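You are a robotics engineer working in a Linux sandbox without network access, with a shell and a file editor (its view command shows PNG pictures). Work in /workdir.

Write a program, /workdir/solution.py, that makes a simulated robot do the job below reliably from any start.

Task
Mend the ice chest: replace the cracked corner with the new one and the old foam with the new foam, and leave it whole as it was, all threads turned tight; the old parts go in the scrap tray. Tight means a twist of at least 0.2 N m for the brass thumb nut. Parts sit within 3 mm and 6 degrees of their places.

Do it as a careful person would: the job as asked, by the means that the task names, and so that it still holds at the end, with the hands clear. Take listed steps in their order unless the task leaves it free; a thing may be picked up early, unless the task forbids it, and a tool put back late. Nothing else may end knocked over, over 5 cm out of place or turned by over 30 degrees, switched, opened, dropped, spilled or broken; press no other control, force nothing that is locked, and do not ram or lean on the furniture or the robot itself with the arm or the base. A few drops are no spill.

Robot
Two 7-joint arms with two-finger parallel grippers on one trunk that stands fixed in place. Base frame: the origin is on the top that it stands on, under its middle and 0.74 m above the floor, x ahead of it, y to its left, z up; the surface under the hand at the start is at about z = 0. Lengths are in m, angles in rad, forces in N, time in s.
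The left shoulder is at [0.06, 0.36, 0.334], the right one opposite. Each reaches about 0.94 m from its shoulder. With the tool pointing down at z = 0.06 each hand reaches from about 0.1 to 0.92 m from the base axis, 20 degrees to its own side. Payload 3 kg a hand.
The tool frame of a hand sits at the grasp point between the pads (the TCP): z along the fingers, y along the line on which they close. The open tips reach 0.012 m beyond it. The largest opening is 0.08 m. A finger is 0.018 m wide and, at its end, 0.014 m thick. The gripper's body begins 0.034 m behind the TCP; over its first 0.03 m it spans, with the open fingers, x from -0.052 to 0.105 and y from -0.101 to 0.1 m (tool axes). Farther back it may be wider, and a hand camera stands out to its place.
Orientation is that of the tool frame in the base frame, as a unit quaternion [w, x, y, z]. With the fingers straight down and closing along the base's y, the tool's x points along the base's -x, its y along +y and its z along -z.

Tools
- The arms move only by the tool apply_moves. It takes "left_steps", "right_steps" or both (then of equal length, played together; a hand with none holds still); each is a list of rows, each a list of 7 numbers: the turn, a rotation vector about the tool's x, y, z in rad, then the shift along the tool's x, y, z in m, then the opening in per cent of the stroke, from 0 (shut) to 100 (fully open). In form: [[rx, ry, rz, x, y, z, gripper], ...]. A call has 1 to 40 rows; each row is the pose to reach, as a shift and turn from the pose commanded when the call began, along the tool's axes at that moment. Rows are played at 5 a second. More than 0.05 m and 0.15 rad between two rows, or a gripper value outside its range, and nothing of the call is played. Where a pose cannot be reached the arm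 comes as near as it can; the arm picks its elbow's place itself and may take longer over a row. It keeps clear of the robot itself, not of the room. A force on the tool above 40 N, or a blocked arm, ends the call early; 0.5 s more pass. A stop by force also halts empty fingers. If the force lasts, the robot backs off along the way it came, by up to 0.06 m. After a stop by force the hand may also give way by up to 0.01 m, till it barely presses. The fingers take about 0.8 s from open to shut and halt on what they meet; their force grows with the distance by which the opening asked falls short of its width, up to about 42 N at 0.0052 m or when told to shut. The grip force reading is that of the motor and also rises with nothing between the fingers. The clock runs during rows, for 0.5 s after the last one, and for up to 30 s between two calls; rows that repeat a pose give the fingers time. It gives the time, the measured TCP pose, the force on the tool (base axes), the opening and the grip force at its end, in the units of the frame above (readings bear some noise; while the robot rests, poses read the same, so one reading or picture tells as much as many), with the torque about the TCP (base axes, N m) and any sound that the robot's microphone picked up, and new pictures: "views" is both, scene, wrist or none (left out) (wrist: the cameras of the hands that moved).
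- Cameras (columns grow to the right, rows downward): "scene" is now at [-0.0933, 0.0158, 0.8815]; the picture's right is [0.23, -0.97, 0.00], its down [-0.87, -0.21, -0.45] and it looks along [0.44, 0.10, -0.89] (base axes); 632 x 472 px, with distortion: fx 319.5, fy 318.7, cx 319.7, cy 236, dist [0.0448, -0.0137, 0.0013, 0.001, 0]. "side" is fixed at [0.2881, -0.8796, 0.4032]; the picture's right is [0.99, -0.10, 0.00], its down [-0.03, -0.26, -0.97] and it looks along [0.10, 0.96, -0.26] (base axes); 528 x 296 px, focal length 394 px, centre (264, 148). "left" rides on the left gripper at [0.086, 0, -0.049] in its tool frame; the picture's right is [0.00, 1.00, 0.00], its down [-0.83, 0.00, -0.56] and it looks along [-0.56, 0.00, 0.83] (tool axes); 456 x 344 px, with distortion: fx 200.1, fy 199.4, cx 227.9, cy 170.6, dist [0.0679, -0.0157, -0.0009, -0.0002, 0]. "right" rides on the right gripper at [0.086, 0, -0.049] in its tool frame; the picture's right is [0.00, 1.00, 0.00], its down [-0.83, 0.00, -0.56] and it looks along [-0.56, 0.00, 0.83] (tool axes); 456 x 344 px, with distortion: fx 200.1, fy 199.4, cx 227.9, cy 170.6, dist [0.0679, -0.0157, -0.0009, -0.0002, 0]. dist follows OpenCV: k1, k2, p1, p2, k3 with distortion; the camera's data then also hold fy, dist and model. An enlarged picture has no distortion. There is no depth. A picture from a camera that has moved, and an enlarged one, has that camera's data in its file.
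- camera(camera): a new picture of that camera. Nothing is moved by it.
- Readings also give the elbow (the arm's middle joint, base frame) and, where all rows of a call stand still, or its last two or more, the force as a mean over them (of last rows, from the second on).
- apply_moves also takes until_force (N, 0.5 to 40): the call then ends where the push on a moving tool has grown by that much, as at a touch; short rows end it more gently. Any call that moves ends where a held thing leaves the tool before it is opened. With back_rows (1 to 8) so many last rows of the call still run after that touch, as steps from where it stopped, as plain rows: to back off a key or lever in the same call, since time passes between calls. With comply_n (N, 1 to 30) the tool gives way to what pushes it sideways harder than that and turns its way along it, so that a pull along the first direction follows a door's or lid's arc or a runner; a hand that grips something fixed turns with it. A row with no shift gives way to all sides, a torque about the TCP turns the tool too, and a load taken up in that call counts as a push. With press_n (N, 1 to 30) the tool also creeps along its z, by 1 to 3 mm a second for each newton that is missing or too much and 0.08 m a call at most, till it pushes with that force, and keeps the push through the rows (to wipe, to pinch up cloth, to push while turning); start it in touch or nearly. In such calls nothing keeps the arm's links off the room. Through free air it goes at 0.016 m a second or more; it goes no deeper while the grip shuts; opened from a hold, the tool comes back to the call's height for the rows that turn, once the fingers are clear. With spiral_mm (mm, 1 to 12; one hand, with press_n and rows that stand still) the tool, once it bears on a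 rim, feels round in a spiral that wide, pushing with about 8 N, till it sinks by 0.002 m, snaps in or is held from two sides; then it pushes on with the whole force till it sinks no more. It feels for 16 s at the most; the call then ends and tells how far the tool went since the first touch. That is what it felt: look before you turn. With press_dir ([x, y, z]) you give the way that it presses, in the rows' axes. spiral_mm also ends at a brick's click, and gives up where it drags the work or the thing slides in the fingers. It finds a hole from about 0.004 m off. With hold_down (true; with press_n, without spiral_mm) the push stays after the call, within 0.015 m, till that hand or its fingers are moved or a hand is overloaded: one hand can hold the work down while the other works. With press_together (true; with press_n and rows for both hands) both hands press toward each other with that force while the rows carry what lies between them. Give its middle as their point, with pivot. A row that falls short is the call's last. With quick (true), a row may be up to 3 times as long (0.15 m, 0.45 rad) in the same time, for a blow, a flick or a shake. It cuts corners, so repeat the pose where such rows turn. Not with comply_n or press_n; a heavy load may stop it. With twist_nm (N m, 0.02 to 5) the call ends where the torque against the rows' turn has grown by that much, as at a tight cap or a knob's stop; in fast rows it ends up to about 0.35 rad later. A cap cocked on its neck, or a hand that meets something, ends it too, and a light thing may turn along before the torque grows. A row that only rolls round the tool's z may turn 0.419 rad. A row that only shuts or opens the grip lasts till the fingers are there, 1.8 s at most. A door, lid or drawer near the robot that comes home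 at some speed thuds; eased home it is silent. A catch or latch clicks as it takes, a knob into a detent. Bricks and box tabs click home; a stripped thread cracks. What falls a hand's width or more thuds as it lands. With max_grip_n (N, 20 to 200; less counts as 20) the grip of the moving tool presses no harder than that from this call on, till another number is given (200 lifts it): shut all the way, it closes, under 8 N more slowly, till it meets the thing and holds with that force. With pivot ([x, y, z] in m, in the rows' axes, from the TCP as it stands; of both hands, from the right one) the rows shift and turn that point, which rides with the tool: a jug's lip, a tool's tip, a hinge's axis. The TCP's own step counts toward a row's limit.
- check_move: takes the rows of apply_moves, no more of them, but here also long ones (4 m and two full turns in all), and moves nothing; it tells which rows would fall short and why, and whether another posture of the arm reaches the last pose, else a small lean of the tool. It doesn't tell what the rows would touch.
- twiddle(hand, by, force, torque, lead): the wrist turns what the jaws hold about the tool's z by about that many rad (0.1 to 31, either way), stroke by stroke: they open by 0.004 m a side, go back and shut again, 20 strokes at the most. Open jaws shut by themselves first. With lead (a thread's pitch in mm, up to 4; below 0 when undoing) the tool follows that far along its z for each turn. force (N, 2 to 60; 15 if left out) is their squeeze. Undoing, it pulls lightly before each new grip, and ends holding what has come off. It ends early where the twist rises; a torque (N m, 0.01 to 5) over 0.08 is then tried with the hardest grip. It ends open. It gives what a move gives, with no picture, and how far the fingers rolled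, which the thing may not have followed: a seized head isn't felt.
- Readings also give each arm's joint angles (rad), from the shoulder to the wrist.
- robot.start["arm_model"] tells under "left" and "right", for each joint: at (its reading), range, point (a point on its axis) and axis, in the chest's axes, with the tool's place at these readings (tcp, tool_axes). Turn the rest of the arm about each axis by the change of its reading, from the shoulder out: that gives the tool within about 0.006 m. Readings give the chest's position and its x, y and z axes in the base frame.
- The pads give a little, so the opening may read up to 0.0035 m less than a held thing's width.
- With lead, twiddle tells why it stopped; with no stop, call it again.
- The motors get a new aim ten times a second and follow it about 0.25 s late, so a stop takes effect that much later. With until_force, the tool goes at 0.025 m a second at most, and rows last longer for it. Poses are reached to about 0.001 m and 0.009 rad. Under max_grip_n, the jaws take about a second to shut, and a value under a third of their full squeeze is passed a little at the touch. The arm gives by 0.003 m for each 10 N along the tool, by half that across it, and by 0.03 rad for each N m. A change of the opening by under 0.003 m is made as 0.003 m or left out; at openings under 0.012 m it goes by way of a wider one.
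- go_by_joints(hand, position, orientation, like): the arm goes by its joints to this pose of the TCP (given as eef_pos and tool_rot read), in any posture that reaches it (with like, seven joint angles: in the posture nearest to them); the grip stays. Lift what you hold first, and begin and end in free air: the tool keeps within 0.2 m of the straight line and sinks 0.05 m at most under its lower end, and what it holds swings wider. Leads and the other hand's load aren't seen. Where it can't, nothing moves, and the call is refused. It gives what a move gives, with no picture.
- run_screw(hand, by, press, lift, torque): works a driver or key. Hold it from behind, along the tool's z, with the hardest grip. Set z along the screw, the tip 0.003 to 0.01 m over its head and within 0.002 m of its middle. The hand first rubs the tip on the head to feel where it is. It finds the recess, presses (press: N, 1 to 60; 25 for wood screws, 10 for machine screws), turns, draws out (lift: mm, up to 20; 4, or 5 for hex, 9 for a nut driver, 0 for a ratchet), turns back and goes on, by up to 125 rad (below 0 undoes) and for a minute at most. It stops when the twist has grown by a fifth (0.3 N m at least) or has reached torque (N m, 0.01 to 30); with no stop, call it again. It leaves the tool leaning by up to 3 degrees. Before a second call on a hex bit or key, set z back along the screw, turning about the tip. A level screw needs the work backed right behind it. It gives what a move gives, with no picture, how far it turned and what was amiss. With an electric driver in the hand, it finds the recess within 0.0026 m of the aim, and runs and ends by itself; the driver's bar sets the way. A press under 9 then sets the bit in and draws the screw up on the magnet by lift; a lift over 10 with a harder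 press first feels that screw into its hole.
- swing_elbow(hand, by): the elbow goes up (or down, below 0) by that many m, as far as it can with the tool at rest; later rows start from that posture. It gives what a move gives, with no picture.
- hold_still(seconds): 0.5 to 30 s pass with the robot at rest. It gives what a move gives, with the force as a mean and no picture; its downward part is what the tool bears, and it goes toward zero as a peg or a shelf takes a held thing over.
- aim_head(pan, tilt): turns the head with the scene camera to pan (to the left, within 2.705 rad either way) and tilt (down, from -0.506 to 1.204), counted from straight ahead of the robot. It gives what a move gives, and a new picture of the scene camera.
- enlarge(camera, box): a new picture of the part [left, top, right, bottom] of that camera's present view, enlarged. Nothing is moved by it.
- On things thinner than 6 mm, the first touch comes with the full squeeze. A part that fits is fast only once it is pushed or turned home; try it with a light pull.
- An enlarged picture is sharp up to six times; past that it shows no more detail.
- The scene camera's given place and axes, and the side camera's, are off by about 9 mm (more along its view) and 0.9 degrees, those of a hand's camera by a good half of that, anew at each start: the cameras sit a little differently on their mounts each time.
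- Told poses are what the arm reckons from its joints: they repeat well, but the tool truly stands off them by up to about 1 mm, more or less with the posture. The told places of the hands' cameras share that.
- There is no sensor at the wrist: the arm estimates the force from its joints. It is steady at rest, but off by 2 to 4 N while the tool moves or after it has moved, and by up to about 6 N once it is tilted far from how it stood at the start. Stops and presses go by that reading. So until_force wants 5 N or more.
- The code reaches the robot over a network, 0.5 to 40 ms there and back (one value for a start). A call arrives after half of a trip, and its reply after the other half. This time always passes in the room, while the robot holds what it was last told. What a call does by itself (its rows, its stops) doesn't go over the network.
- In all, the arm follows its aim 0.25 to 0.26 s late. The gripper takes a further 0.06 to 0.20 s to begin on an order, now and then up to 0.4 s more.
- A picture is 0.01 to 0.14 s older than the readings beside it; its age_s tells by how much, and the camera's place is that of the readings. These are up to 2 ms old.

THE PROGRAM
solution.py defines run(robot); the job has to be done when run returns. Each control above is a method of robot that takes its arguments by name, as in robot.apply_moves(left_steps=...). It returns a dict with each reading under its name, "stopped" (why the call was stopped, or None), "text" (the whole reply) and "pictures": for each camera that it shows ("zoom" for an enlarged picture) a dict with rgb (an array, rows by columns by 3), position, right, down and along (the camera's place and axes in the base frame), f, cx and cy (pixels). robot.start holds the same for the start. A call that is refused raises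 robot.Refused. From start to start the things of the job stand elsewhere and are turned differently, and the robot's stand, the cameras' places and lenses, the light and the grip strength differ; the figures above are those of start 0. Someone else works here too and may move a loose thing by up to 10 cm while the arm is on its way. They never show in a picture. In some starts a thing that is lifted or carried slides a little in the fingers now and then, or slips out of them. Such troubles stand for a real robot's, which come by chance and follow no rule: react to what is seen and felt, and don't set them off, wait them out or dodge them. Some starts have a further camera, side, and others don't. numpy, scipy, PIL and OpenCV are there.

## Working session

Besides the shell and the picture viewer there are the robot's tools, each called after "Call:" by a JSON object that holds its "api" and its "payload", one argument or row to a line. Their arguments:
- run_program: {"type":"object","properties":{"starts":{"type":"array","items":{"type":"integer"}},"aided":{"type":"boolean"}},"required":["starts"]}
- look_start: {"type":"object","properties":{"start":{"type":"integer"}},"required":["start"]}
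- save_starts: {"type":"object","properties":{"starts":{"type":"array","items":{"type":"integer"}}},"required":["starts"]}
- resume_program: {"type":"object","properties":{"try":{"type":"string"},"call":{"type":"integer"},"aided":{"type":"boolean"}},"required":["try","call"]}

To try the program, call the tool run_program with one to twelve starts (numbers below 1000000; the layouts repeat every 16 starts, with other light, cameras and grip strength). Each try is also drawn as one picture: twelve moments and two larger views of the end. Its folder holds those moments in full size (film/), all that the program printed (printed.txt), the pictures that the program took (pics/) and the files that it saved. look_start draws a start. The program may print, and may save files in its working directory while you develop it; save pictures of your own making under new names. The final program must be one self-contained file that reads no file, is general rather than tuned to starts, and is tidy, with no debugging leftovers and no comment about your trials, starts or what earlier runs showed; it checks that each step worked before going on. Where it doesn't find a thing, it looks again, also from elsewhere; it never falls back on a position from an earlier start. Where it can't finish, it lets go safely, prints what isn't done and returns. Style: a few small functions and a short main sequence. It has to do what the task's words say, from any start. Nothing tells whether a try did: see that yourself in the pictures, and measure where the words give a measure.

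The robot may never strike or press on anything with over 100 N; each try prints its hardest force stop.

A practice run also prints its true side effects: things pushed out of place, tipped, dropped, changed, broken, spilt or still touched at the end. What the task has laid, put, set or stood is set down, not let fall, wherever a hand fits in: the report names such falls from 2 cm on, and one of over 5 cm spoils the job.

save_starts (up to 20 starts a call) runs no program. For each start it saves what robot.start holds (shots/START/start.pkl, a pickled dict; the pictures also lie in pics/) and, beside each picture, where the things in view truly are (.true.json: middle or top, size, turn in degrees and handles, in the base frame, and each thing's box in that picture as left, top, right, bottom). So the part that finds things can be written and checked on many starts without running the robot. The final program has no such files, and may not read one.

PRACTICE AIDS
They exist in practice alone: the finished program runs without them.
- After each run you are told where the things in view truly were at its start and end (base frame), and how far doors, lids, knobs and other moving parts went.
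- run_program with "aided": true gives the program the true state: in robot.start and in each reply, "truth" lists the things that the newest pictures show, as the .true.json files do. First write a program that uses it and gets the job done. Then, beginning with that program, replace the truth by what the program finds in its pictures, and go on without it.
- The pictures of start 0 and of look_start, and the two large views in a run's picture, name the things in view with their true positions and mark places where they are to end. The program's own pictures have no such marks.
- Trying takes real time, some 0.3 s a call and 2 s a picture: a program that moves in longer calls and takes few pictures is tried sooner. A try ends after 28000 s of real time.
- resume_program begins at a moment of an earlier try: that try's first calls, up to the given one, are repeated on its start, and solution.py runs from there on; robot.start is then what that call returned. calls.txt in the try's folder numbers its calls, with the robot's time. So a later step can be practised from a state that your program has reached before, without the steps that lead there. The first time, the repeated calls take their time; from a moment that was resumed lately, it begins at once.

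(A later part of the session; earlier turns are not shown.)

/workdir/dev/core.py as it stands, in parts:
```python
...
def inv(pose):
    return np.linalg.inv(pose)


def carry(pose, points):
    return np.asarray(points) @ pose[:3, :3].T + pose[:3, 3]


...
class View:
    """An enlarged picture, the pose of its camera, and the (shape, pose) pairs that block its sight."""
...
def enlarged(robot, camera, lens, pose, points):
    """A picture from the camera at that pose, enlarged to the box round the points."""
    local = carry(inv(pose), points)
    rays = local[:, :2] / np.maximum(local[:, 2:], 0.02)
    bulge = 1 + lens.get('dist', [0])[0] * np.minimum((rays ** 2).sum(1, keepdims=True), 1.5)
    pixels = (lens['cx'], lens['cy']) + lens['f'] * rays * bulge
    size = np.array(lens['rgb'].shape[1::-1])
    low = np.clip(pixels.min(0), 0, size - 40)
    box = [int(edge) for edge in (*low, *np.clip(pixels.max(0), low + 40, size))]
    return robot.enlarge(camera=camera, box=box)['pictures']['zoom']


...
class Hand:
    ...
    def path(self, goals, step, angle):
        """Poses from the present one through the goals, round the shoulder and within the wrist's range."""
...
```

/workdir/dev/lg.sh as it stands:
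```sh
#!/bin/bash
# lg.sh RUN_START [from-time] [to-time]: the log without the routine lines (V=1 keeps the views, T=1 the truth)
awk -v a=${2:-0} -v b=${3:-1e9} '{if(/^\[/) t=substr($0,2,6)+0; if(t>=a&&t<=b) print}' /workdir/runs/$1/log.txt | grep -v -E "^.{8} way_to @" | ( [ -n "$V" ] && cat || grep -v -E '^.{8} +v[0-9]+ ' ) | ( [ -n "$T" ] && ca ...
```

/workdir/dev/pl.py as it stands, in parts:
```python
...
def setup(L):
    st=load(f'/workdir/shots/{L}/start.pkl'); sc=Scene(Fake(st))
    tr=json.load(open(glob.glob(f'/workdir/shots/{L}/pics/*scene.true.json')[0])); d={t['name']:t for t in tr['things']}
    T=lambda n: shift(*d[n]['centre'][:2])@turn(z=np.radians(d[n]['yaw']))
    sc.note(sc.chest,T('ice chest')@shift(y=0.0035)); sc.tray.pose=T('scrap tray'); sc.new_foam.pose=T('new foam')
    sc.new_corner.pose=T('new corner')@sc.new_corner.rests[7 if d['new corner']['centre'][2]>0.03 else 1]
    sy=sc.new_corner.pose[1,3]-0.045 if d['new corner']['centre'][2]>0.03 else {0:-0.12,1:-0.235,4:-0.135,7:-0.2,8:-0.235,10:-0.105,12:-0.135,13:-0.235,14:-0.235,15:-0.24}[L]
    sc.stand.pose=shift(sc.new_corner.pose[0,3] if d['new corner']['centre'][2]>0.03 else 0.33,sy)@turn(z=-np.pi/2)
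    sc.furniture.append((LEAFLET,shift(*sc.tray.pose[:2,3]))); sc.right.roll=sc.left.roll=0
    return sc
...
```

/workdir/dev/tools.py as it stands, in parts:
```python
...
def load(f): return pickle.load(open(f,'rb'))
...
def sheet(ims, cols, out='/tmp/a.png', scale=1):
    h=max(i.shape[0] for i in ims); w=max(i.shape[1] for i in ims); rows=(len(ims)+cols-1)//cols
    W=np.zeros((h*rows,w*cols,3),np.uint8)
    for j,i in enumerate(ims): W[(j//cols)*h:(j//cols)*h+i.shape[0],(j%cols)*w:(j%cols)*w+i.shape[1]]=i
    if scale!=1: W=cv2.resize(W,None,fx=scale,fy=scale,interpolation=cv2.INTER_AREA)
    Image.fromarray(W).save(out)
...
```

```bash
cd /workdir; for s in 212 215 222; do echo == $s; grep -E "STOP" runs/016_start$s/log.txt | grep -v -E "changed by as much|twist|left the tool|come off" | cut -c1-260; done; grep -h -i "wall" runs/016_start21[25]/*.txt | head -5 | cut -c1-300; ls runs/016_start215 | grep -v -E "^v[0-9]|^state"
```

```text
== 212
[1439.3]    #487 apply_moves STOP stopped in row 6 (left hand): the arm was blocked (hand on something outside); the commanded pose is now the measured one [0.587, 0.3379, 0.2139] [1.0, -1.2, 0.1] []
[1441.5]    #488 apply_moves STOP stopped in row 4 (left hand): the arm was blocked (hand on something outside); the commanded pose is now the measured one [0.5765, 0.3463, 0.251] [0.9, -0.7, 0.7] []
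[1444.7]    #490 apply_moves STOP stopped in row 4 (left hand): the arm was blocked (hand on something outside); the commanded pose is now the measured one [0.5682, 0.3542, 0.242] [1.0, 0.3, 0.3] []
[1446.9]    #491 apply_moves STOP stopped in row 3 (left hand): the arm was blocked (hand on something outside); the commanded pose is now the measured one [0.5598, 0.3606, 0.2512] [1.6, -0.1, 0.6] []
[1449.7]    #493 apply_moves STOP stopped in row 4 (left hand): the arm was blocked (hand on something outside); the commanded pose is now the measured one [0.5545, 0.3655, 0.244] [-0.3, -0.4, 0.8] []
[1451.8]    #494 apply_moves STOP stopped in row 3 (left hand): the arm was blocked (hand on something outside); the commanded pose is now the measured one [0.5489, 0.3709, 0.2509] [0.7, 0.9, 1.8] []
[1454.6]    #496 apply_moves STOP stopped in row 4 (left hand): the arm was blocked (hand on something outside); the commanded pose is now the measured one [0.5439, 0.3758, 0.2444] [0.0, -0.4, 1.0] []
[1455.7]    #497 apply_moves STOP stopped in row 3 (left hand): the arm was blocked (hand on something outside); the commanded pose is now the measured one [0.5531, 0.3799, 0.2509] [0.8, 0.7, 1.2] []
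[2041.2]    #718 apply_moves STOP stopped in row 1 (left hand): the force on the tool passed its limit at 40 N (the readings are from after the stop); the commanded pose is now the measured one [0.5562, 0.3077, 0.0749] [2.0, 0.8, 5.3] []
[2112.8]    #735 apply_moves STOP stopped in row 13 (left hand): the arm was blocked (hand on something outside); the commanded pose is now the measured one [0.5415, 0.2451, 0.2723] [0.1, 1.1, 1.7] []
[2114.9]    #737 apply_moves STOP stopped in row 4 (left hand): the arm was blocked (hand on something outside); the commanded pose is now the measured one [0.532, 0.2414, 0.2708] [0.5, 1.2, 1.9] []
[2116.6]    #738 apply_moves STOP stopped in row 2 (left hand): the arm was blocked (hand on something outside); the commanded pose is now the measured one [0.5307, 0.2422, 0.287] [0.2, 1.0, 2.0] []
[2355.6]    #831 apply_moves STOP stopped in row 3 (left hand): the force on the tool passed its limit at 40 N (the readings are from after the stop); the commanded pose is now the measured one [0.6507, 0.2933, 0.3098] [-5.4, -1.3, 4.4] []
[2361.3]    #834 apply_moves STOP stopped in row 4 (left hand): the force on the tool passed its limit at 46 N (the readings are from after the stop); the commanded pose is now the measured one [0.6618, 0.3173, 0.3072] [0.7, 0.1, 1.1] []
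[2677.9]    #941 apply_moves STOP stopped in row 3 (left hand): the force on the tool passed its limit at 40 N (the readings are from after the stop); the commanded pose is now the measured one [0.5702, 0.2712, 0.2997] [-0.2, 1.6, 3.7] []
[2679.1]    #943 apply_moves STOP stopped in row 3 (left hand): the arm was blocked (hand on something outside); the commanded pose is now the measured one [0.57, 0.2709, 0.2998] [-0.4, 2.2, 3.8] []
[2679.8]    #944 apply_moves STOP stopped in row 2 (left hand): the arm was blocked (hand on something outside); the commanded pose is now the measured one [0.5692, 0.2708, 0.301] [0.1, 1.6, 2.9] []
[2709.5]    #960 apply_moves STOP stopped in row 2 (right hand): the arm was blocked (forearm on something outside); the commanded pose is now the measured one [0.5749, 0.3215, 0.0792] [0.0, 2.3, 0.0] []
[2926.2]    #1037 apply_moves STOP stopped in row 11 (left hand): the arm was blocked (hand on something outside); the commanded pose is now the measured one [0.5728, 0.473, 0.2592] [0.1, 0.2, 2.6] []
[2927.8]    #1039 apply_moves STOP stopped in row 3 (left hand): the force on the tool passed its limit at 40 N (the readings are from after the stop); the commanded pose is now the measured one [0.5803, 0.4741, 0.2578] [-0.4, 1.7, 4.2] []
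[2928.5]    #1040 apply_moves STOP stopped in row 2 (left hand): the arm was blocked (hand on something outside); the commanded pose is now the measured one [0.5793, 0.4742, 0.2584] [-0.9, 1.2, 4.2] []
[2930.1]    #1042 apply_moves STOP stopped in row 3 (left hand): the arm was blocked (hand on something outside); the commanded pose is now the measured one [0.5787, 0.4773, 0.2578] [-0.8, 1.2, 3.0] []
[2931.3]    #1044 apply_moves STOP stopped in row 3 (left hand): the arm was blocked (hand on something outside); the commanded pose is now the measured one [0.5778, 0.4795, 0.2581] [-1.0, 1.8, 2.8] []
[2932.0]    #1045 apply_moves STOP stopped in row 2 (left hand): the arm was blocked (hand on something outside); the commanded pose is now the measured one [0.5771, 0.4793, 0.2588] [-1.2, 1.5, 2.7] []
[2933.4]    #1047 apply_moves STOP stopped in row 3 (left hand): the arm was blocked (hand on something outside); the commanded pose is now the measured one [0.5766, 0.4793, 0.2593] [0.4, 1.5, 2.9] []
[2934.6]    #1049 apply_moves STOP stopped in row 3 (left hand): the arm was blocked (hand on something outside); the commanded pose is now the measured one [0.5757, 0.479, 0.2598] [0.8, 2.0, 3.1] []
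[2935.3]    #1050 apply_moves STOP stopped in row 2 (left hand): the arm was blocked (hand on something outside); the commanded pose is now the measured one [0.5754, 0.4789, 0.2604] [1.0, 2.1, 3.3] []
[3501.6]    #1402 apply_moves STOP stopped in row 3 (right hand): the force on the tool passed its limit at 40 N (the readings are from after the stop); the commanded pose is now the measured one [0.2702, 0.194, 0.1853] [1.5, 0.2, -2.3] []
== 215
[1890.0]    #665 apply_moves STOP stopped in row 9 (left hand): the arm was blocked (hand on something outside); the commanded pose is now the measured one [0.5389, 0.1609, 0.2031] [-1.1, 0.6, -0.7] []
[1891.2]    #666 apply_moves STOP stopped in row 4 (left hand): the force on the tool passed its limit at 40 N (the readings are from after the stop); the commanded pose is now the measured one [0.5387, 0.1619, 0.2474] [-0.8, 0.1, 0.8] []
[1892.5]    #668 apply_moves STOP stopped in row 3 (left hand): the arm was blocked (hand on something outside); the commanded pose is now the measured one [0.538, 0.1622, 0.2482] [-1.4, 0.5, 0.6] []
[1893.5]    #669 apply_moves STOP stopped in row 3 (left hand): the arm was blocked (hand on something outside); the commanded pose is now the measured one [0.5369, 0.1626, 0.2497] [-2.4, 0.0, 1.2] []
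[1894.7]    #671 apply_moves STOP stopped in row 3 (left hand): the arm was blocked (hand on something outside); the commanded pose is now the measured one [0.5361, 0.1626, 0.2507] [-1.6, -0.6, 0.9] []
[1895.7]    #672 apply_moves STOP stopped in row 3 (left hand): the arm was blocked (hand on something outside); the commanded pose is now the measured one [0.5352, 0.1629, 0.2516] [-1.1, -0.3, 1.2] []
[1896.8]    #674 apply_moves STOP stopped in row 3 (left hand): the arm was blocked (hand on something outside); the commanded pose is now the measured one [0.5347, 0.1632, 0.2521] [-0.8, -0.9, 0.9] []
[1897.9]    #675 apply_moves STOP stopped in row 3 (left hand): the arm was blocked (hand on something outside); the commanded pose is now the measured one [0.5339, 0.1633, 0.2533] [-1.0, -1.0, 1.1] []
[1924.1]    #690 apply_moves STOP stopped in row 6 (left hand): the arm was blocked (hand on something outside); the commanded pose is now the measured one [0.5517, 0.1392, 0.2333] [-3.0, -1.1, 1.5] []
[1926.0]    #691 apply_moves STOP stopped in row 3 (left hand): the arm was blocked (hand on something outside); the commanded pose is now the measured one [0.5392, 0.1395, 0.2498] [-1.9, 2.1, 1.8] []
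[1927.6]    #693 apply_moves STOP stopped in row 5 (left hand): the arm was blocked (hand on something outside); the commanded pose is now the measured one [0.5502, 0.1491, 0.2211] [-2.9, 0.4, 0.8] []
[1928.6]    #694 apply_moves STOP stopped in row 3 (left hand): the arm was blocked; the commanded pose is now the measured one [0.5507, 0.1486, 0.2427] [-2.7, -0.2, 0.9] []
[1929.8]    #696 apply_moves STOP stopped in row 3 (left hand): the arm was blocked (hand on something outside); the commanded pose is now the measured one [0.5506, 0.149, 0.2427] [-2.1, -0.6, 0.6] []
[1930.9]    #697 apply_moves STOP stopped in row 3 (left hand): the arm was blocked (hand on something outside); the commanded pose is now the measured one [0.5491, 0.1488, 0.2483] [-3.2, -1.1, 0.1] []
[1932.1]    #699 apply_moves STOP stopped in row 3 (left hand): the arm was blocked (hand on something outside); the commanded pose is now the measured one [0.5487, 0.1487, 0.2492] [-2.7, -1.5, 0.7] []
[1933.1]    #700 apply_moves STOP stopped in row 3 (left hand): the arm was blocked (hand on something outside); the commanded pose is now the measured one [0.5483, 0.1488, 0.2496] [-3.0, -1.0, 0.7] []
[1961.3]    #715 apply_moves STOP stopped in row 9 (left hand): the arm was blocked (hand on something outside); the commanded pose is now the measured one [0.5272, 0.1504, 0.2087] [-0.8, 0.7, -0.8] []
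[1963.8]    #716 apply_moves STOP stopped in row 5 (left hand): the arm was blocked (hand on something outside); the commanded pose is now the measured one [0.5226, 0.1551, 0.255] [0.8, -0.2, 3.3] []
[1966.5]    #718 apply_moves STOP stopped in row 6 (left hand): the arm was blocked (hand on something outside); the commanded pose is now the measured one [0.5231, 0.1607, 0.2049] [1.2, 0.7, 1.1] []
[1968.9]    #719 apply_moves STOP stopped in row 4 (left hand): the arm was blocked (hand on something outside); the commanded pose is now the measured one [0.5222, 0.1647, 0.2539] [0.3, -0.1, 0.6] []
[1971.5]    #721 apply_moves STOP stopped in row 6 (left hand): the arm was blocked (hand on something outside); the commanded pose is now the measured one [0.5228, 0.1664, 0.2063] [-0.1, -0.8, 2.1] []
[1974.0]    #722 apply_moves STOP stopped in row 4 (left hand): the arm was blocked (hand on something outside); the commanded pose is now the measured one [0.5231, 0.1675, 0.2527] [0.1, -2.1, 0.8] []
[1975.9]    #724 apply_moves STOP stopped in row 7 (left hand): the arm was blocked (hand on something outside); the commanded pose is now the measured one [0.5357, 0.1684, 0.1998] [-2.2, -0.4, 1.9] []
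[1977.1]    #725 apply_moves STOP stopped in row 4 (left hand): the arm was blocked (hand on something outside); the commanded pose is now the measured one [0.5362, 0.1685, 0.2493] [-1.1, 0.5, 0.2] []
[2013.7]    #746 apply_moves STOP stopped in row 2 (left hand): the arm was blocked (hand on something outside); the commanded pose is now the measured one [0.5124, 0.4783, 0.0449] [-0.8, -0.1, 2.0] []
== 222
[ 950.4]    #319 apply_moves STOP stopped in row 12 (left hand): the arm was blocked (hand on something outside); the commanded pose is now the measured one [0.5518, 0.0803, 0.204] [0.9, 3.4, -0.5] []
[ 951.6]    #320 apply_moves STOP stopped in row 4 (left hand): the arm was blocked (hand on something outside); the commanded pose is now the measured one [0.552, 0.0812, 0.2493] [3.1, 4.7, -1.2] []
[ 952.8]    #322 apply_moves STOP stopped in row 3 (left hand): the arm was blocked (hand on something outside); the commanded pose is now the measured one [0.5499, 0.079, 0.2504] [2.2, 4.1, -1.2] []
[ 956.6]    #325 apply_moves STOP stopped in row 3 (left hand): the arm was blocked (hand on something outside); the commanded pose is now the measured one [0.5485, 0.0753, 0.252] [1.5, 4.1, -0.7] []
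[ 957.8]    #327 apply_moves STOP stopped in row 3 (left hand): the arm was blocked; the commanded pose is now the measured one [0.5481, 0.0743, 0.2521] [1.5, 4.0, -1.0] []
[ 958.9]    #328 apply_moves STOP stopped in row 3 (left hand): the arm was blocked (hand on something outside); the commanded pose is now the measured one [0.5463, 0.0703, 0.2534] [2.6, 3.6, -1.2] []
[ 960.1]    #330 apply_moves STOP stopped in row 3 (left hand): the arm was blocked (hand on something outside); the commanded pose is now the measured one [0.5457, 0.0689, 0.2541] [2.4, 3.2, -1.8] []
[1774.0]    #695 apply_moves STOP stopped in row 2 (left hand): the force on the tool passed its limit at 40 N (the readings are from after the stop); the commanded pose is now the measured one [0.5526, 0.1597, 0.2025] [1.4, 2.9, -1.7] []
[1775.2]    #696 apply_moves STOP stopped in row 4 (left hand): the force on the tool passed its limit at 40 N (the readings are from after the stop); the commanded pose is now the measured one [0.5516, 0.1607, 0.2433] [2.1, 5.0, -0.4] []
[1776.3]    #698 apply_moves STOP stopped in row 3 (left hand): the arm was blocked (hand on something outside); the commanded pose is now the measured one [0.5516, 0.1608, 0.2433] [2.2, 5.1, -0.5] []
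[1777.2]    #699 apply_moves STOP stopped in row 3 (left hand): the arm was blocked (hand on something outside); the commanded pose is now the measured one [0.5514, 0.1609, 0.2468] [3.4, 4.6, -0.2] []
[1778.4]    #701 apply_moves STOP stopped in row 3 (left hand): the arm was blocked (hand on something outside); the commanded pose is now the measured one [0.5506, 0.1611, 0.2476] [3.7, 4.7, -0.2] []
[1779.3]    #702 apply_moves STOP stopped in row 3 (left hand): the arm was blocked (hand on something outside); the commanded pose is now the measured one [0.5494, 0.1617, 0.2489] [3.8, 4.4, -0.3] []
[1780.5]    #704 apply_moves STOP stopped in row 3 (left hand): the arm was blocked (hand on something outside); the commanded pose is now the measured one [0.5489, 0.1619, 0.2494] [2.8, 4.3, -0.4] []
[1781.4]    #705 apply_moves STOP stopped in row 3 (left hand): the arm was blocked (hand on something outside); the commanded pose is now the measured one [0.5486, 0.1619, 0.2497] [2.9, 4.4, -0.5] []
calls.txt
film
film.png
log.txt
pics
printed.txt
solution.py
```

```bash
cd /workdir; python - <<'EOF'
import sys; sys.path.insert(0,'dev')
from tools import *
from core import *
ims=[]
for L in (0,4,7,14,100,105):
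    st=load(f'shots/{L}/start.pkl')
    for cam in ('scene','side'):
        if cam not in st['pictures']: continue
        p=st['pictures'][cam]; v=View(p); im=v.rgb.copy()
        for x,c in ((0.65,(0,255,0)),(0.70,(255,0,0)),(0.75,(0,0,255))):
            pts=np.array([(x,y,0) for y in np.linspace(-0.7,0.7,29)]); loc=carry(inv(v.pose),pts); r=loc[:,:2]/loc[:,2:]
            k=p.get('dist',[0,0]); r2=(r**2).sum(1,keepdims=True); px=v.centre+v.f*r*(1+k[0]*r2+k[1]*r2**2)
            for u in px: cv2.circle(im,(int(u[0]),int(u[1])),1,c,-1)
        cv2.putText(im,f'{L}',(4,16),0,0.5,(0,255,255),1); ims.append(im)
sheet(ims[:9],3)
EOF
```

```text
(no output)
```

View /tmp/a.png

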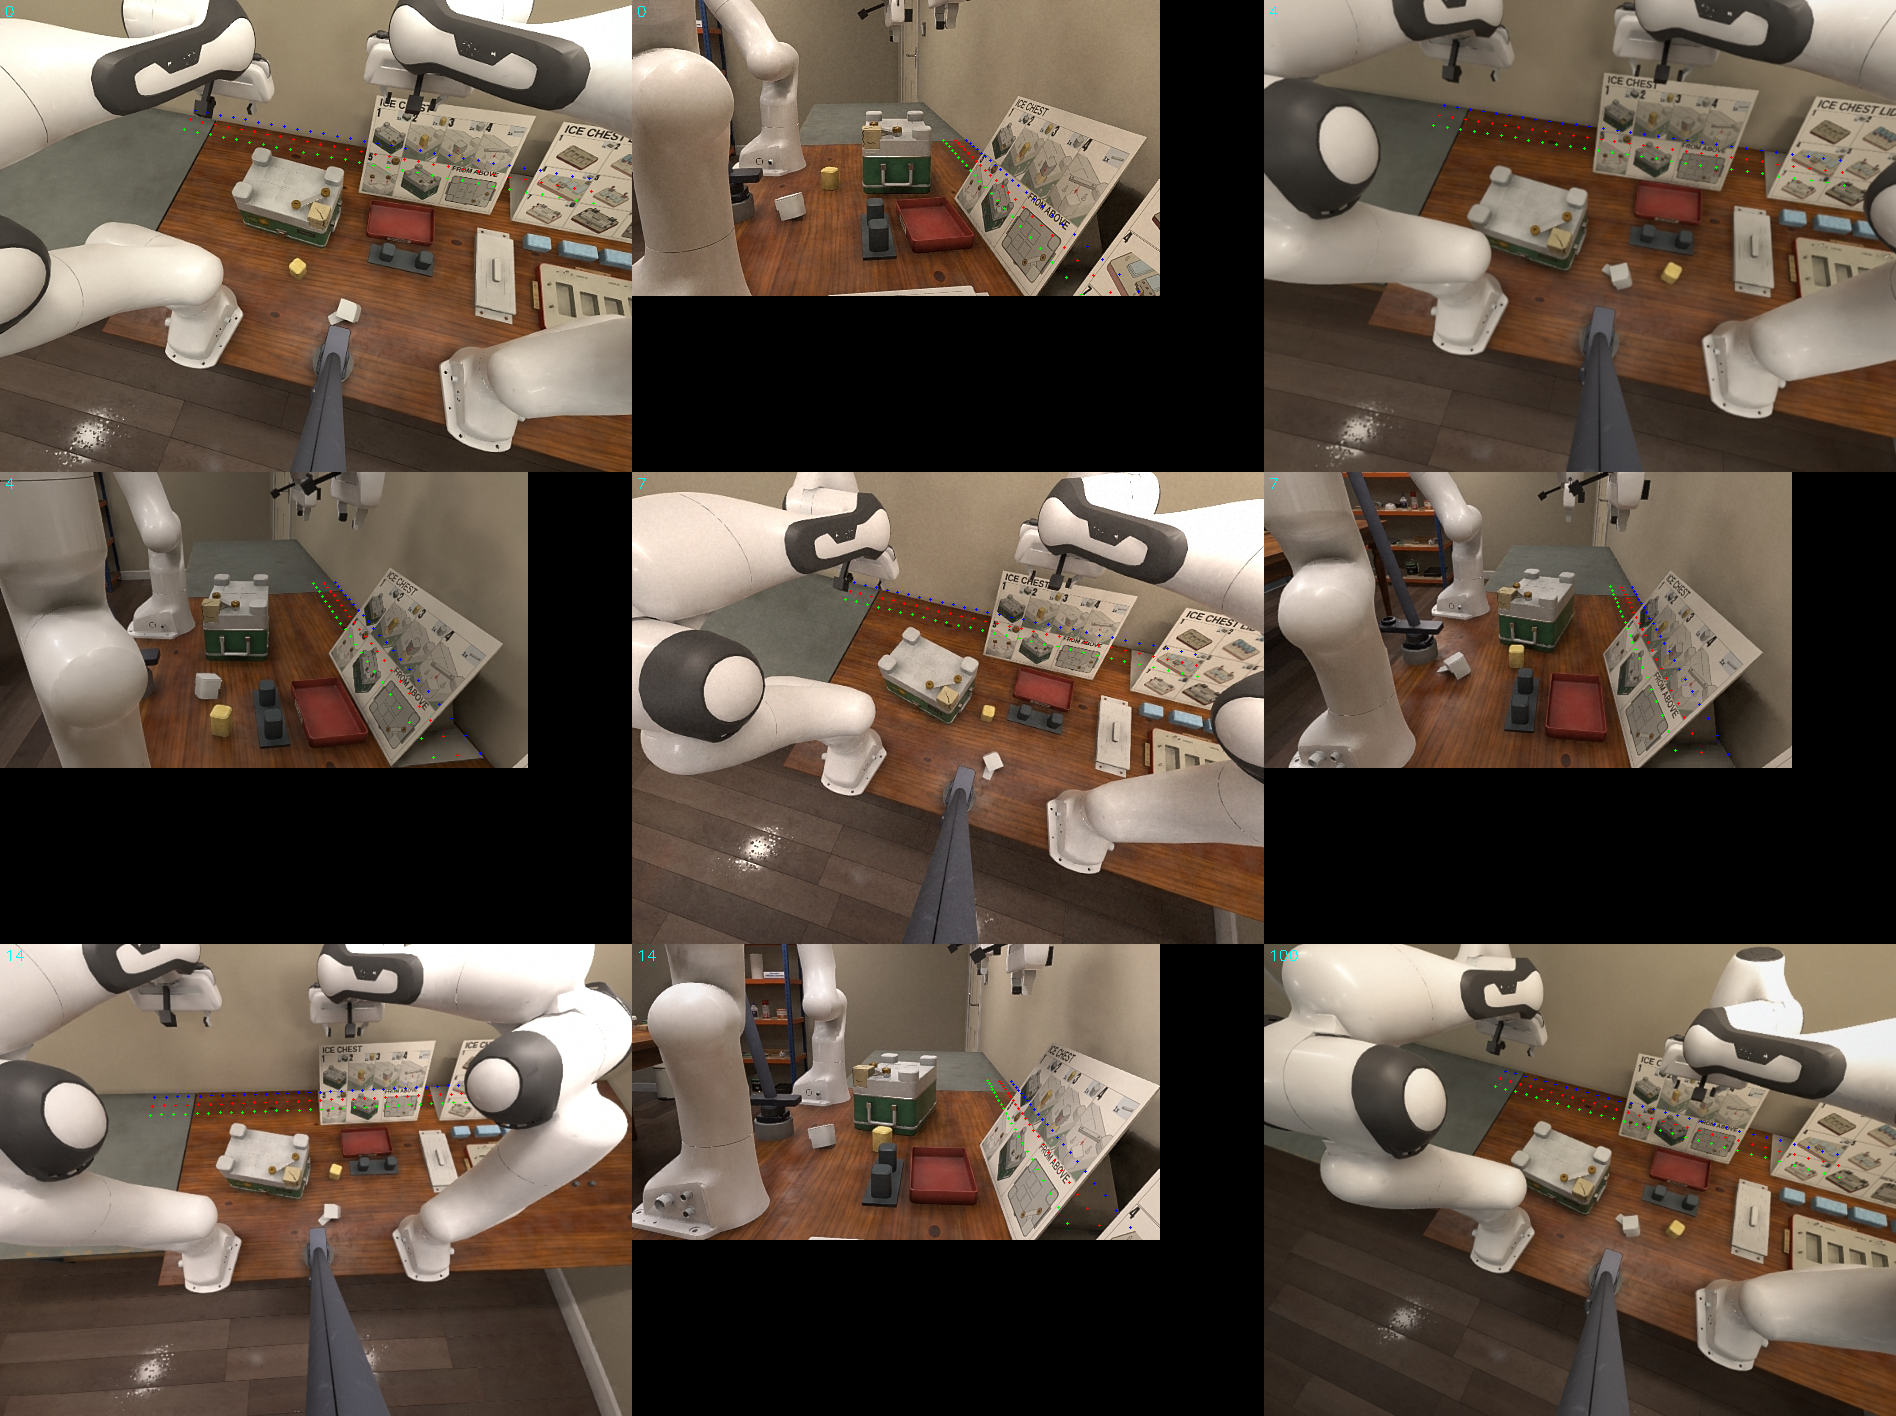

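```bash
cd /workdir; T=1 W=170 dev/lg.sh 016_start218 1825 1900 | grep -v "check " | grep -v -E "truth (ice|brass|corner scrap|scrap|chest|new|cracked|old)" | head -14; echo; W=200 dev/lg.sh 016_start223 841 900 | head -24; echo; W=200 dev/lg.sh 016_start223 1330 1365 | cut -c1-200 | head -30
```

```text
[1825.0] truth clamp bar 0.305 0.387 0.157 -5.0 0
[1825.0] take -> True width 0.0152 at (277.1,389.5,165.8) y175.0 l0.4 
[1825.0] low_way -> 10 poses, top 0.209 
[1828.1] truth clamp bar 0.266 0.27 0.16 -50.0 0
[1830.5] DROP clamp bar step 7 row 10/12 at (246.6,290.2,198.5) y130.3 l0.0 width 0.0
[1830.5] find !!!! clamp bar [0.2457 0.2897 0.1979]
[1830.5] spot -> True clamp bar right (265.6,269.8,155.0) y-49.7 l0.0 
[1839.4] examine -> True clamp bar (267.0,270.7,155.6) y-49.7 l12.0 cpu26
[1839.4] put -> None (267.0,270.7,155.6) y-49.7 l12.0 | chest: (73.4,-28.4,155.6) y44.8 l12.0 cpu27
[1839.4] plan -> none 
[1839.4] plan -> none 
[1839.4] slide_chest -> asked [0. 0. 0.] went [0. 0. 0.] 
[1839.4] find !!!! clamp bar [0.2662 0.2701 0.16 ]
[1839.4] spot -> True clamp bar right (265.6,269.2,155.0) y-49.8 l0.0 

[ 841.1] put -> None (156.9,144.7,152.4) y-179.8 l0.3 | chest: (-44.7,-0.2,152.4) y-90.1 l0.3 
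[ 841.1] slide_chest -> asked [-0. -0. -0.] went [0. 0. 0.] 
[ 841.1] STEP OK take the bar off
[ 841.1] move ==== cracked corner from (92.6,-10.9,152.0) y-89.6 l0.0 | chest: (110.5,-65.5,152.0) y-0.0 l0.0
[ 841.1] plan -> none 
[ 841.1] plan -> none 
[ 841.1] slide_chest -> asked [0. 0. 0.] went [0. 0. 0.] 
[ 841.1] find !!!! cracked corner [0.1064 0.0031 0.1515]
[ 841.1] spot -> True cracked corner right (94.1,-9.6,153.8) y-89.7 l0.2 
[ 850.8] examine -> True cracked corner (93.0,-10.5,152.6) y-89.6 l0.4 cpu39
[ 850.8] plan -> right src (93.1,-10.6,171.6) y-179.6 l0.4 roll 0.9 dst (445.6,-214.2,49.0) y82.2 l0.0 seat (63.9,13.9,30.0) y90.0 l0.0 
[ 893.5] take -> True width 0.0492 at (93.6,-10.9,171.5) y-179.7 l0.4 
[ 893.5] low_way -> 26 poses, top 0.244 
[ 899.3] DROP cracked corner step 3 row 8/31 at (210.5,-23.5,244.0) y151.7 l0.3 width 0.0
[ 899.3] find !!!! cracked corner [ 0.2267 -0.0283 0.2434]
[ 899.3] spot -> False cracked corner right None cpu48

[1336.3] plan -> right RELAY src (410.0,126.4,31.3) y11.0 l30.0 roll -1.5 dst (426.3,201.2,52.3) y68.3 l38.0 seat (424.0,195.3,6.4) y68.3 l22.0 
[1347.2] take -> True width 0.0252 at (411.1,126.6,32.5) y11.2 l30.2 
[1347.2] low_way -> 22 poses, top 0.118 
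[1353.4] grip_seen -> width 0.0199 UNSEEN 
[1356.6] #436 apply_moves STOP row 6: the arm was blocked (forearm on something outside) [0.4316, 0.2008, 0.0628] [-2.4, -4.0, 1.6]
[1356.6] lower -> True off [ 5.6017 -0.1831 10.4954] 
[1359.5] find !!!! new foam [0.4333 0.2047 0.0429]
[1359.5] spot -> True new foam right (426.7,187.1,0.0) y68.7 l0.0 
```

```bash
cd /workdir; W=170 dev/lg.sh 016_start212 1046 2050 | grep -v "check " | grep -E "plan -> [rl]|put ->|DROP|left the tool|reach_round|grip_seen|lower" | sed -E 's/plan -> //; s/ cpu[0-9]+//' | cut -c1-165 | head -70; python - <<'EOF'
import json,glob
for L in (0,2,4,7,13,15):
    tr=json.load(open(glob.glob(f'/workdir/shots/{L}/pics/*scene.true.json')[0]))
    print([{k:v for k,v in t.items() if k!='box'} for t in tr['things'] if 'leaflet' in t['name']])
EOF
```

```text
[1046.2] DROP new corner step 6 row 3/18 at (192.7,-12.5,135.1) y103.4 l19.1 width 0.0
[1175.4] put -> None (251.5,-135.4,25.0) y-76.0 l180.0
[1189.8] right loose RELAY src (256.2,-111.3,50.7) y12.8 l15.0 roll -1.5 dst (199.1,-16.4,48.4) y-10.1 l60.0 seat (168.2,-33.7,51.3) y79.9 l105.0 
[1204.7] DROP new corner step 6 row 4/22 at (247.8,-93.7,117.3) y8.3 l1.6 width 0.0
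[1265.6] put -> None (170.0,-123.5,25.0) y0.0 l180.0
[1279.1] right loose RELAY src (147.8,-116.1,48.7) y55.7 l45.0 roll -1.0 dst (203.1,-106.8,51.3) y130.4 l30.0 seat (204.3,-73.5,51.3) y-49.6 l105.0 
[1296.2] grip_seen -> width 0.0032 UNSEEN 
[1299.7] lower -> True off [ 0.1288 -0.9393 0.164 ] 
[1337.2] put -> None (196.0,-53.1,25.0) y0.0 l180.0
[1390.5] left loose RELAY src (188.1,-79.5,49.9) y127.8 l30.0 roll -2.0 dst (606.9,423.4,40.5) y-33.6 l60.0 seat (573.7,418.5,24.5) y146.4 l90.0 
[1441.5] grip_seen -> width 0.0029 slid [-0.7 -0.2 3.2] turn [-0.3 0.7 0.4] 
[1446.9] grip_seen -> width 0.0029 slid [ 0. 0. -0.] turn [-0.2 -0. -0. ] 
[1451.8] grip_seen -> width 0.0029 slid [-0.2 -0. 0.3] turn [0.2 0. 0.1] 
[1455.7] grip_seen -> width 0.0029 slid [-0. 0. 0.1] turn [-0. 0.1 0. ] 
[1473.2] put -> None (196.9,-53.5,26.1) y-97.6 l178.8 
[1499.7] right loose RELAY src (188.5,-79.4,51.5) y127.1 l28.9 roll 0.3 dst (241.4,-24.9,51.8) y-16.8 l45.0 seat (215.8,-40.7,29.9) y163.2 l105.0 
[1510.5] #523 apply_moves STOP row 8: the held thing left the tool [0.1972, -0.0712, 0.1162] [-0.6, 0.4, -0.9]
[1601.5] put -> None (215.9,-79.8,25.0) y0.0 l180.0
[1616.7] right loose RELAY src (212.6,-57.1,49.9) y-161.4 l30.0 roll 1.6 dst (157.0,-72.9,40.2) y-27.2 l45.0 seat (146.8,-42.3,29.9) y-117.2 l105.0 
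[1640.9] grip_seen -> width 0.0031 slid [ 0. 0.6 -1. ] turn [0.4 0. 0.1] 
[1644.4] lower -> True off [0.3363 0.1598 2.1732] 
[1664.1] put -> None (151.0,-41.9,24.5) y-117.1 l90.0
[1664.1] right loose RELAY src (167.4,-6.6,65.7) y62.9 l0.0 roll -1.0 dst (136.1,-40.9,65.7) y175.7 l0.0 seat (175.0,-42.3,24.5) y-4.3 l90.0 
[1710.3] grip_seen -> width 0.0025 slid [ 0.7 0.8 -1.4] turn [-0.2 0.1 0. ] 
[1713.2] lower -> True off [0.1427 0.2413 1.2798] 
[1715.6] put -> None (176.2,-41.1,25.8) y-3.6 l90.0 
[1739.3] left RELAY src (174.7,-61.9,40.5) y-93.9 l30.0 roll 0.5 dst (145.7,-46.3,58.2) y121.2 l38.0 seat (142.7,-41.3,33.3) y-148.8 l22.0 
[1749.6] #611 apply_moves STOP row 6 (left hand): the held thing left the tool [0.1722, -0.0622, 0.1062] [0.2, -0.9, 1.0]
[1836.8] put -> None (160.6,-124.4,25.0) y-90.0 l180.0
[1849.2] right RELAY src (172.1,-120.7,23.1) y17.7 l45.0 roll -1.6 dst (439.3,1.1,64.3) y-118.7 l45.0 seat (440.3,2.8,52.3) y61.3 l90.0 
[1856.1] reach_round failed: no room (160.6,-124.4,25.0) y-90.0 l180.0 -> (159.5,-125.0,27.7) y-68.7 l174.2
[1882.3] left RELAY src (162.0,-133.2,26.6) y106.8 l26.0 roll -2.3 dst (551.4,443.9,33.0) y-27.6 l60.0 seat (552.9,443.1,24.5) y-117.6 l90.0 
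[1891.4] reach_round failed: no room (159.5,-125.0,27.7) y-68.7 l174.2 -> (160.3,-124.3,25.7) y-53.5 l179.3
[1920.1] right RELAY src (171.7,-120.7,23.7) y17.5 l45.4 roll -1.6 dst (546.1,295.6,64.3) y77.3 l45.0 seat (545.6,293.8,52.3) y-102.7 l90.0 
[1939.4] grip_seen -> width 0.0488 UNSEEN 
[1942.8] lower -> True off [1.6725 0.7793 2.4529] 
[1977.5] put -> None (551.9,287.8,34.2) y-114.6 l90.1
[2032.6] left loose RELAY src (551.0,303.6,60.6) y-75.0 l34.4 roll -0.4 dst (507.3,208.6,55.5) y-70.8 l36.1 seat (500.2,227.0,31.8) y-100.7 l22.0 
[{'name': 'chest leaflet', 'centre': [0.642, -0.175, 0.133], 'size': [0.42, 0.193, 0.265], 'yaw': -88.0, 'tilt': 0, 'foot_top_z': [0.0, 0.265]}]
[{'name': 'chest leaflet', 'centre': [0.641, -0.24, 0.133], 'size': [0.42, 0.193, 0.265], 'yaw': -92.0, 'tilt': 0, 'foot_top_z': [0.0, 0.265]}]
[{'name': 'chest leaflet', 'centre': [0.639, -0.096, 0.133], 'size': [0.42, 0.193, 0.265], 'yaw': -90.0, 'tilt': 0, 'foot_top_z': [0.0, 0.265]}]
[{'name': 'chest leaflet', 'centre': [0.642, -0.152, 0.133], 'size': [0.42, 0.193, 0.265], 'yaw': -89.0, 'tilt': 0, 'foot_top_z': [0.0, 0.265]}]
[{'name': 'chest leaflet', 'centre': [0.642, -0.28, 0.133], 'size': [0.42, 0.193, 0.265], 'yaw': -88.0, 'tilt': 0, 'foot_top_z': [0.0, 0.265]}]
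[{'name': 'chest leaflet', 'centre': [0.644, -0.224, 0.133], 'size': [0.42, 0.193, 0.265], 'yaw': -89.0, 'tilt': 0, 'foot_top_z': [0.0, 0.265]}]
```

```bash
cd /workdir; for k in spot examine plan calibrate low_way take "put"; do echo -n "$k: "; cat runs/016_*/log.txt | grep -E "^\[[ 0-9.]+\] $k ->" | grep -o -E "cpu[0-9]+" | tr -d cpu | awk '{s+=$1;n++} END{print s, n}'; done; for s in 208 209 210 212 213 215 216 218 220 221 222 223; do echo $s $(stat -c %y runs/016_start$s/v001.jpg | cut -c12-19) $(stat -c %y runs/016_start$s/log.txt | cut -c12-19) $(ls runs/016_start$s/pics/*.png | wc -l) $(tail -1 runs/016_start$s/log.txt); done; nproc; head -c 600 runs/016_start208/calls.txt; python - <<'EOF'
import sys; sys.path.insert(0,'dev')
from tools import *
print(np.array([load(f'shots/{L}/start.pkl')['pictures']['scene']['position'] for L in range(16)]).round(3).tolist())
EOF
```

```text
spot: 6806 268
examine: 4515 154
plan:  
calibrate: 44 10
low_way:  
take: 560 12
put: 5611 135
208 19:02:48 19:57:52 199 [1342.7] END
209 19:02:45 20:50:37 410 [2554.0] END
210 19:02:39 20:00:45 134 [ 823.5] END
212 19:03:15 21:11:16 482 [3564.0] END
213 19:04:02 20:20:35 232 [1837.1] END
215 19:03:24 20:56:49 510 [2986.2] END
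216 19:04:01 20:35:59 349 [2333.0] END
218 19:02:47 20:36:48 312 [2105.7] END
220 19:04:04 21:12:56 431 [3731.4] END
221 19:04:05 19:29:38 111 [ 736.9] END
222 19:03:19 20:32:05 340 [2225.4] END
223 19:03:25 21:36:57 798 [4806.2] END
2
1 1.2 s aim_head
2 2.1 s apply_moves
3 3.8 s go_by_joints
4 6.1 s go_by_joints
5 8.2 s go_by_joints
6 11.1 s go_by_joints
7 12.0 s apply_moves
8 14.7 s go_by_joints
9 17.4 s go_by_joints
10 20.1 s go_by_joints
11 22.7 s go_by_joints
12 22.7 s enlarge
13 22.7 s enlarge
14 25.8 s enlarge
15 28.4 s enlarge
16 30.9 s enlarge
17 33.7 s enlarge
18 36.5 s enlarge
19 39.4 s enlarge
20 39.4 s enlarge
21 41.9 s enlarge
22 44.4 s enlarge
23 46.9 s enlarge
24 46.9 s enlarge
25 48.6 s enlarge
26 50.1 s enlarge
27 51.8 s enlarge
28 53.5 s enlarge
29 53.6 s enlarge
30 53.6 s enlarge
31 54.9 s enlarge
32 55.0[[-0.093, 0.016, 0.882], [-0.098, 0.009, 0.877], [-0.091, 0.008, 0.882], [-0.091, 0.002, 0.882], [-0.094, 0.012, 0.88], [-0.088, 0.006, 0.885], [-0.093, 0.019, 0.883], [-0.097, 0.018, 0.879], [-0.098, 0.013, 0.877], [-0.092, 0.022, 0.884], [-0.091, 0.026, 0.886], [-0.087, 0.024, 0.89], [-0.094, 0.01, 0.88], [-0.092, 0.008, 0.881], [-0.095, -0.004, 0.878], [-0.098, -0.008, 0.877]]
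```

```bash
cd /workdir; for s in 208 209 213 216 218 220 221 223; do echo == $s; grep -E "STOP" runs/016_start$s/log.txt | grep -v -E "changed by as much|twist|left the tool|come off" | sed -E 's/; the commanded pose is now the measured one//; s/apply_moves STOP stopped in//' | cut -c1-200 | head -8; done; W=170 dev/lg.sh 016_start220 1040 1110 | grep -v "check " | head -14; W=170 dev/lg.sh 016_start212 3429 3470 | grep -v "check " | head -8
```

```text
== 208
== 209
== 213
== 216
== 218
== 220
== 221
== 223
[1356.6]    #436  row 6 (right hand): the arm was blocked (forearm on something outside) [0.4316, 0.2008, 0.0628] [-2.4, -4.0, 1.6] []
[1067.2] take_stock -> done 
[1067.2] put -> None (512.8,73.4,25.0) y0.0 l180.0 cpu45
[1067.2] plan -> none 
[1078.4] plan -> right loose src (487.0,79.6,50.7) y44.6 l15.0 roll -0.8 dst (428.2,-73.3,54.7) y38.4 l15.0 seat (-69.7,0.0,29.0) y0.0 l180.0 
[1087.4] take -> True width 0.0032 at (487.0,80.1,51.4) y44.7 l14.8 
[1087.4] low_way -> 11 poses, top 0.116 
[1090.5] grip_seen -> width 0.0032 slid [ 1.1 -0. 0.4] turn [-0.1 0.2 0.1] 
[1094.5] #360 apply_moves STOP row 6: FORCE [0.4343, -0.0657, 0.0811] [0.0, -1.4, -3.5]
[1094.5] lower -> False off [-0.2823 0.4075 25.6318] 
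[1094.5] low_way -> 3 poses, top 0.115 
[1095.9] grip_seen -> width 0.0032 slid [-0.1 -0. -0.1] turn [-0.2 -0.3 0. ] 
[1099.8] #365 apply_moves STOP row 6: FORCE [0.4339, -0.0656, 0.0769] [-1.4, -1.8, -2.6]
[1099.8] lower -> False off [-0.7877 0.3705 21.8651] 
[1099.8] low_way -> 3 poses, top 0.117 
[3438.2] plan -> right src (307.0,227.7,167.0) y115.7 l0.1 roll 0.1 dst (269.5,193.8,184.5) y112.1 l0.0 seat (43.9,-61.1,170.0) y60.0 l0.0 
[3444.8] #1350 apply_moves STOP row 6: FORCE [0.3066, 0.2287, 0.1825] [0.0, 0.1, 0.6]
[3445.7] reach_round failed: blocked (307.0,227.7,152.5) y-34.3 l0.1 -> (306.7,228.5,152.5) y-31.9 l0.1
[3445.7] take -> False width 0.0372 at (306.3,228.0,212.3) y118.2 l0.1 
[3445.7] plan -> right src (306.7,228.5,167.0) y88.1 l0.1 roll -0.4 dst (269.2,194.1,184.5) y112.1 l0.0 seat (43.9,-61.1,170.0) y90.0 l0.0 
[3451.2] #1357 apply_moves STOP row 6: FORCE [0.3066, 0.229, 0.183] [0.2, 2.1, 0.4]
[3452.1] reach_round failed: blocked (306.7,228.5,152.5) y-31.9 l0.1 -> (306.6,228.9,152.5) y-33.2 l0.1
[3452.1] take -> False width 0.0372 at (307.2,229.1,212.7) y86.9 l0.5 
```

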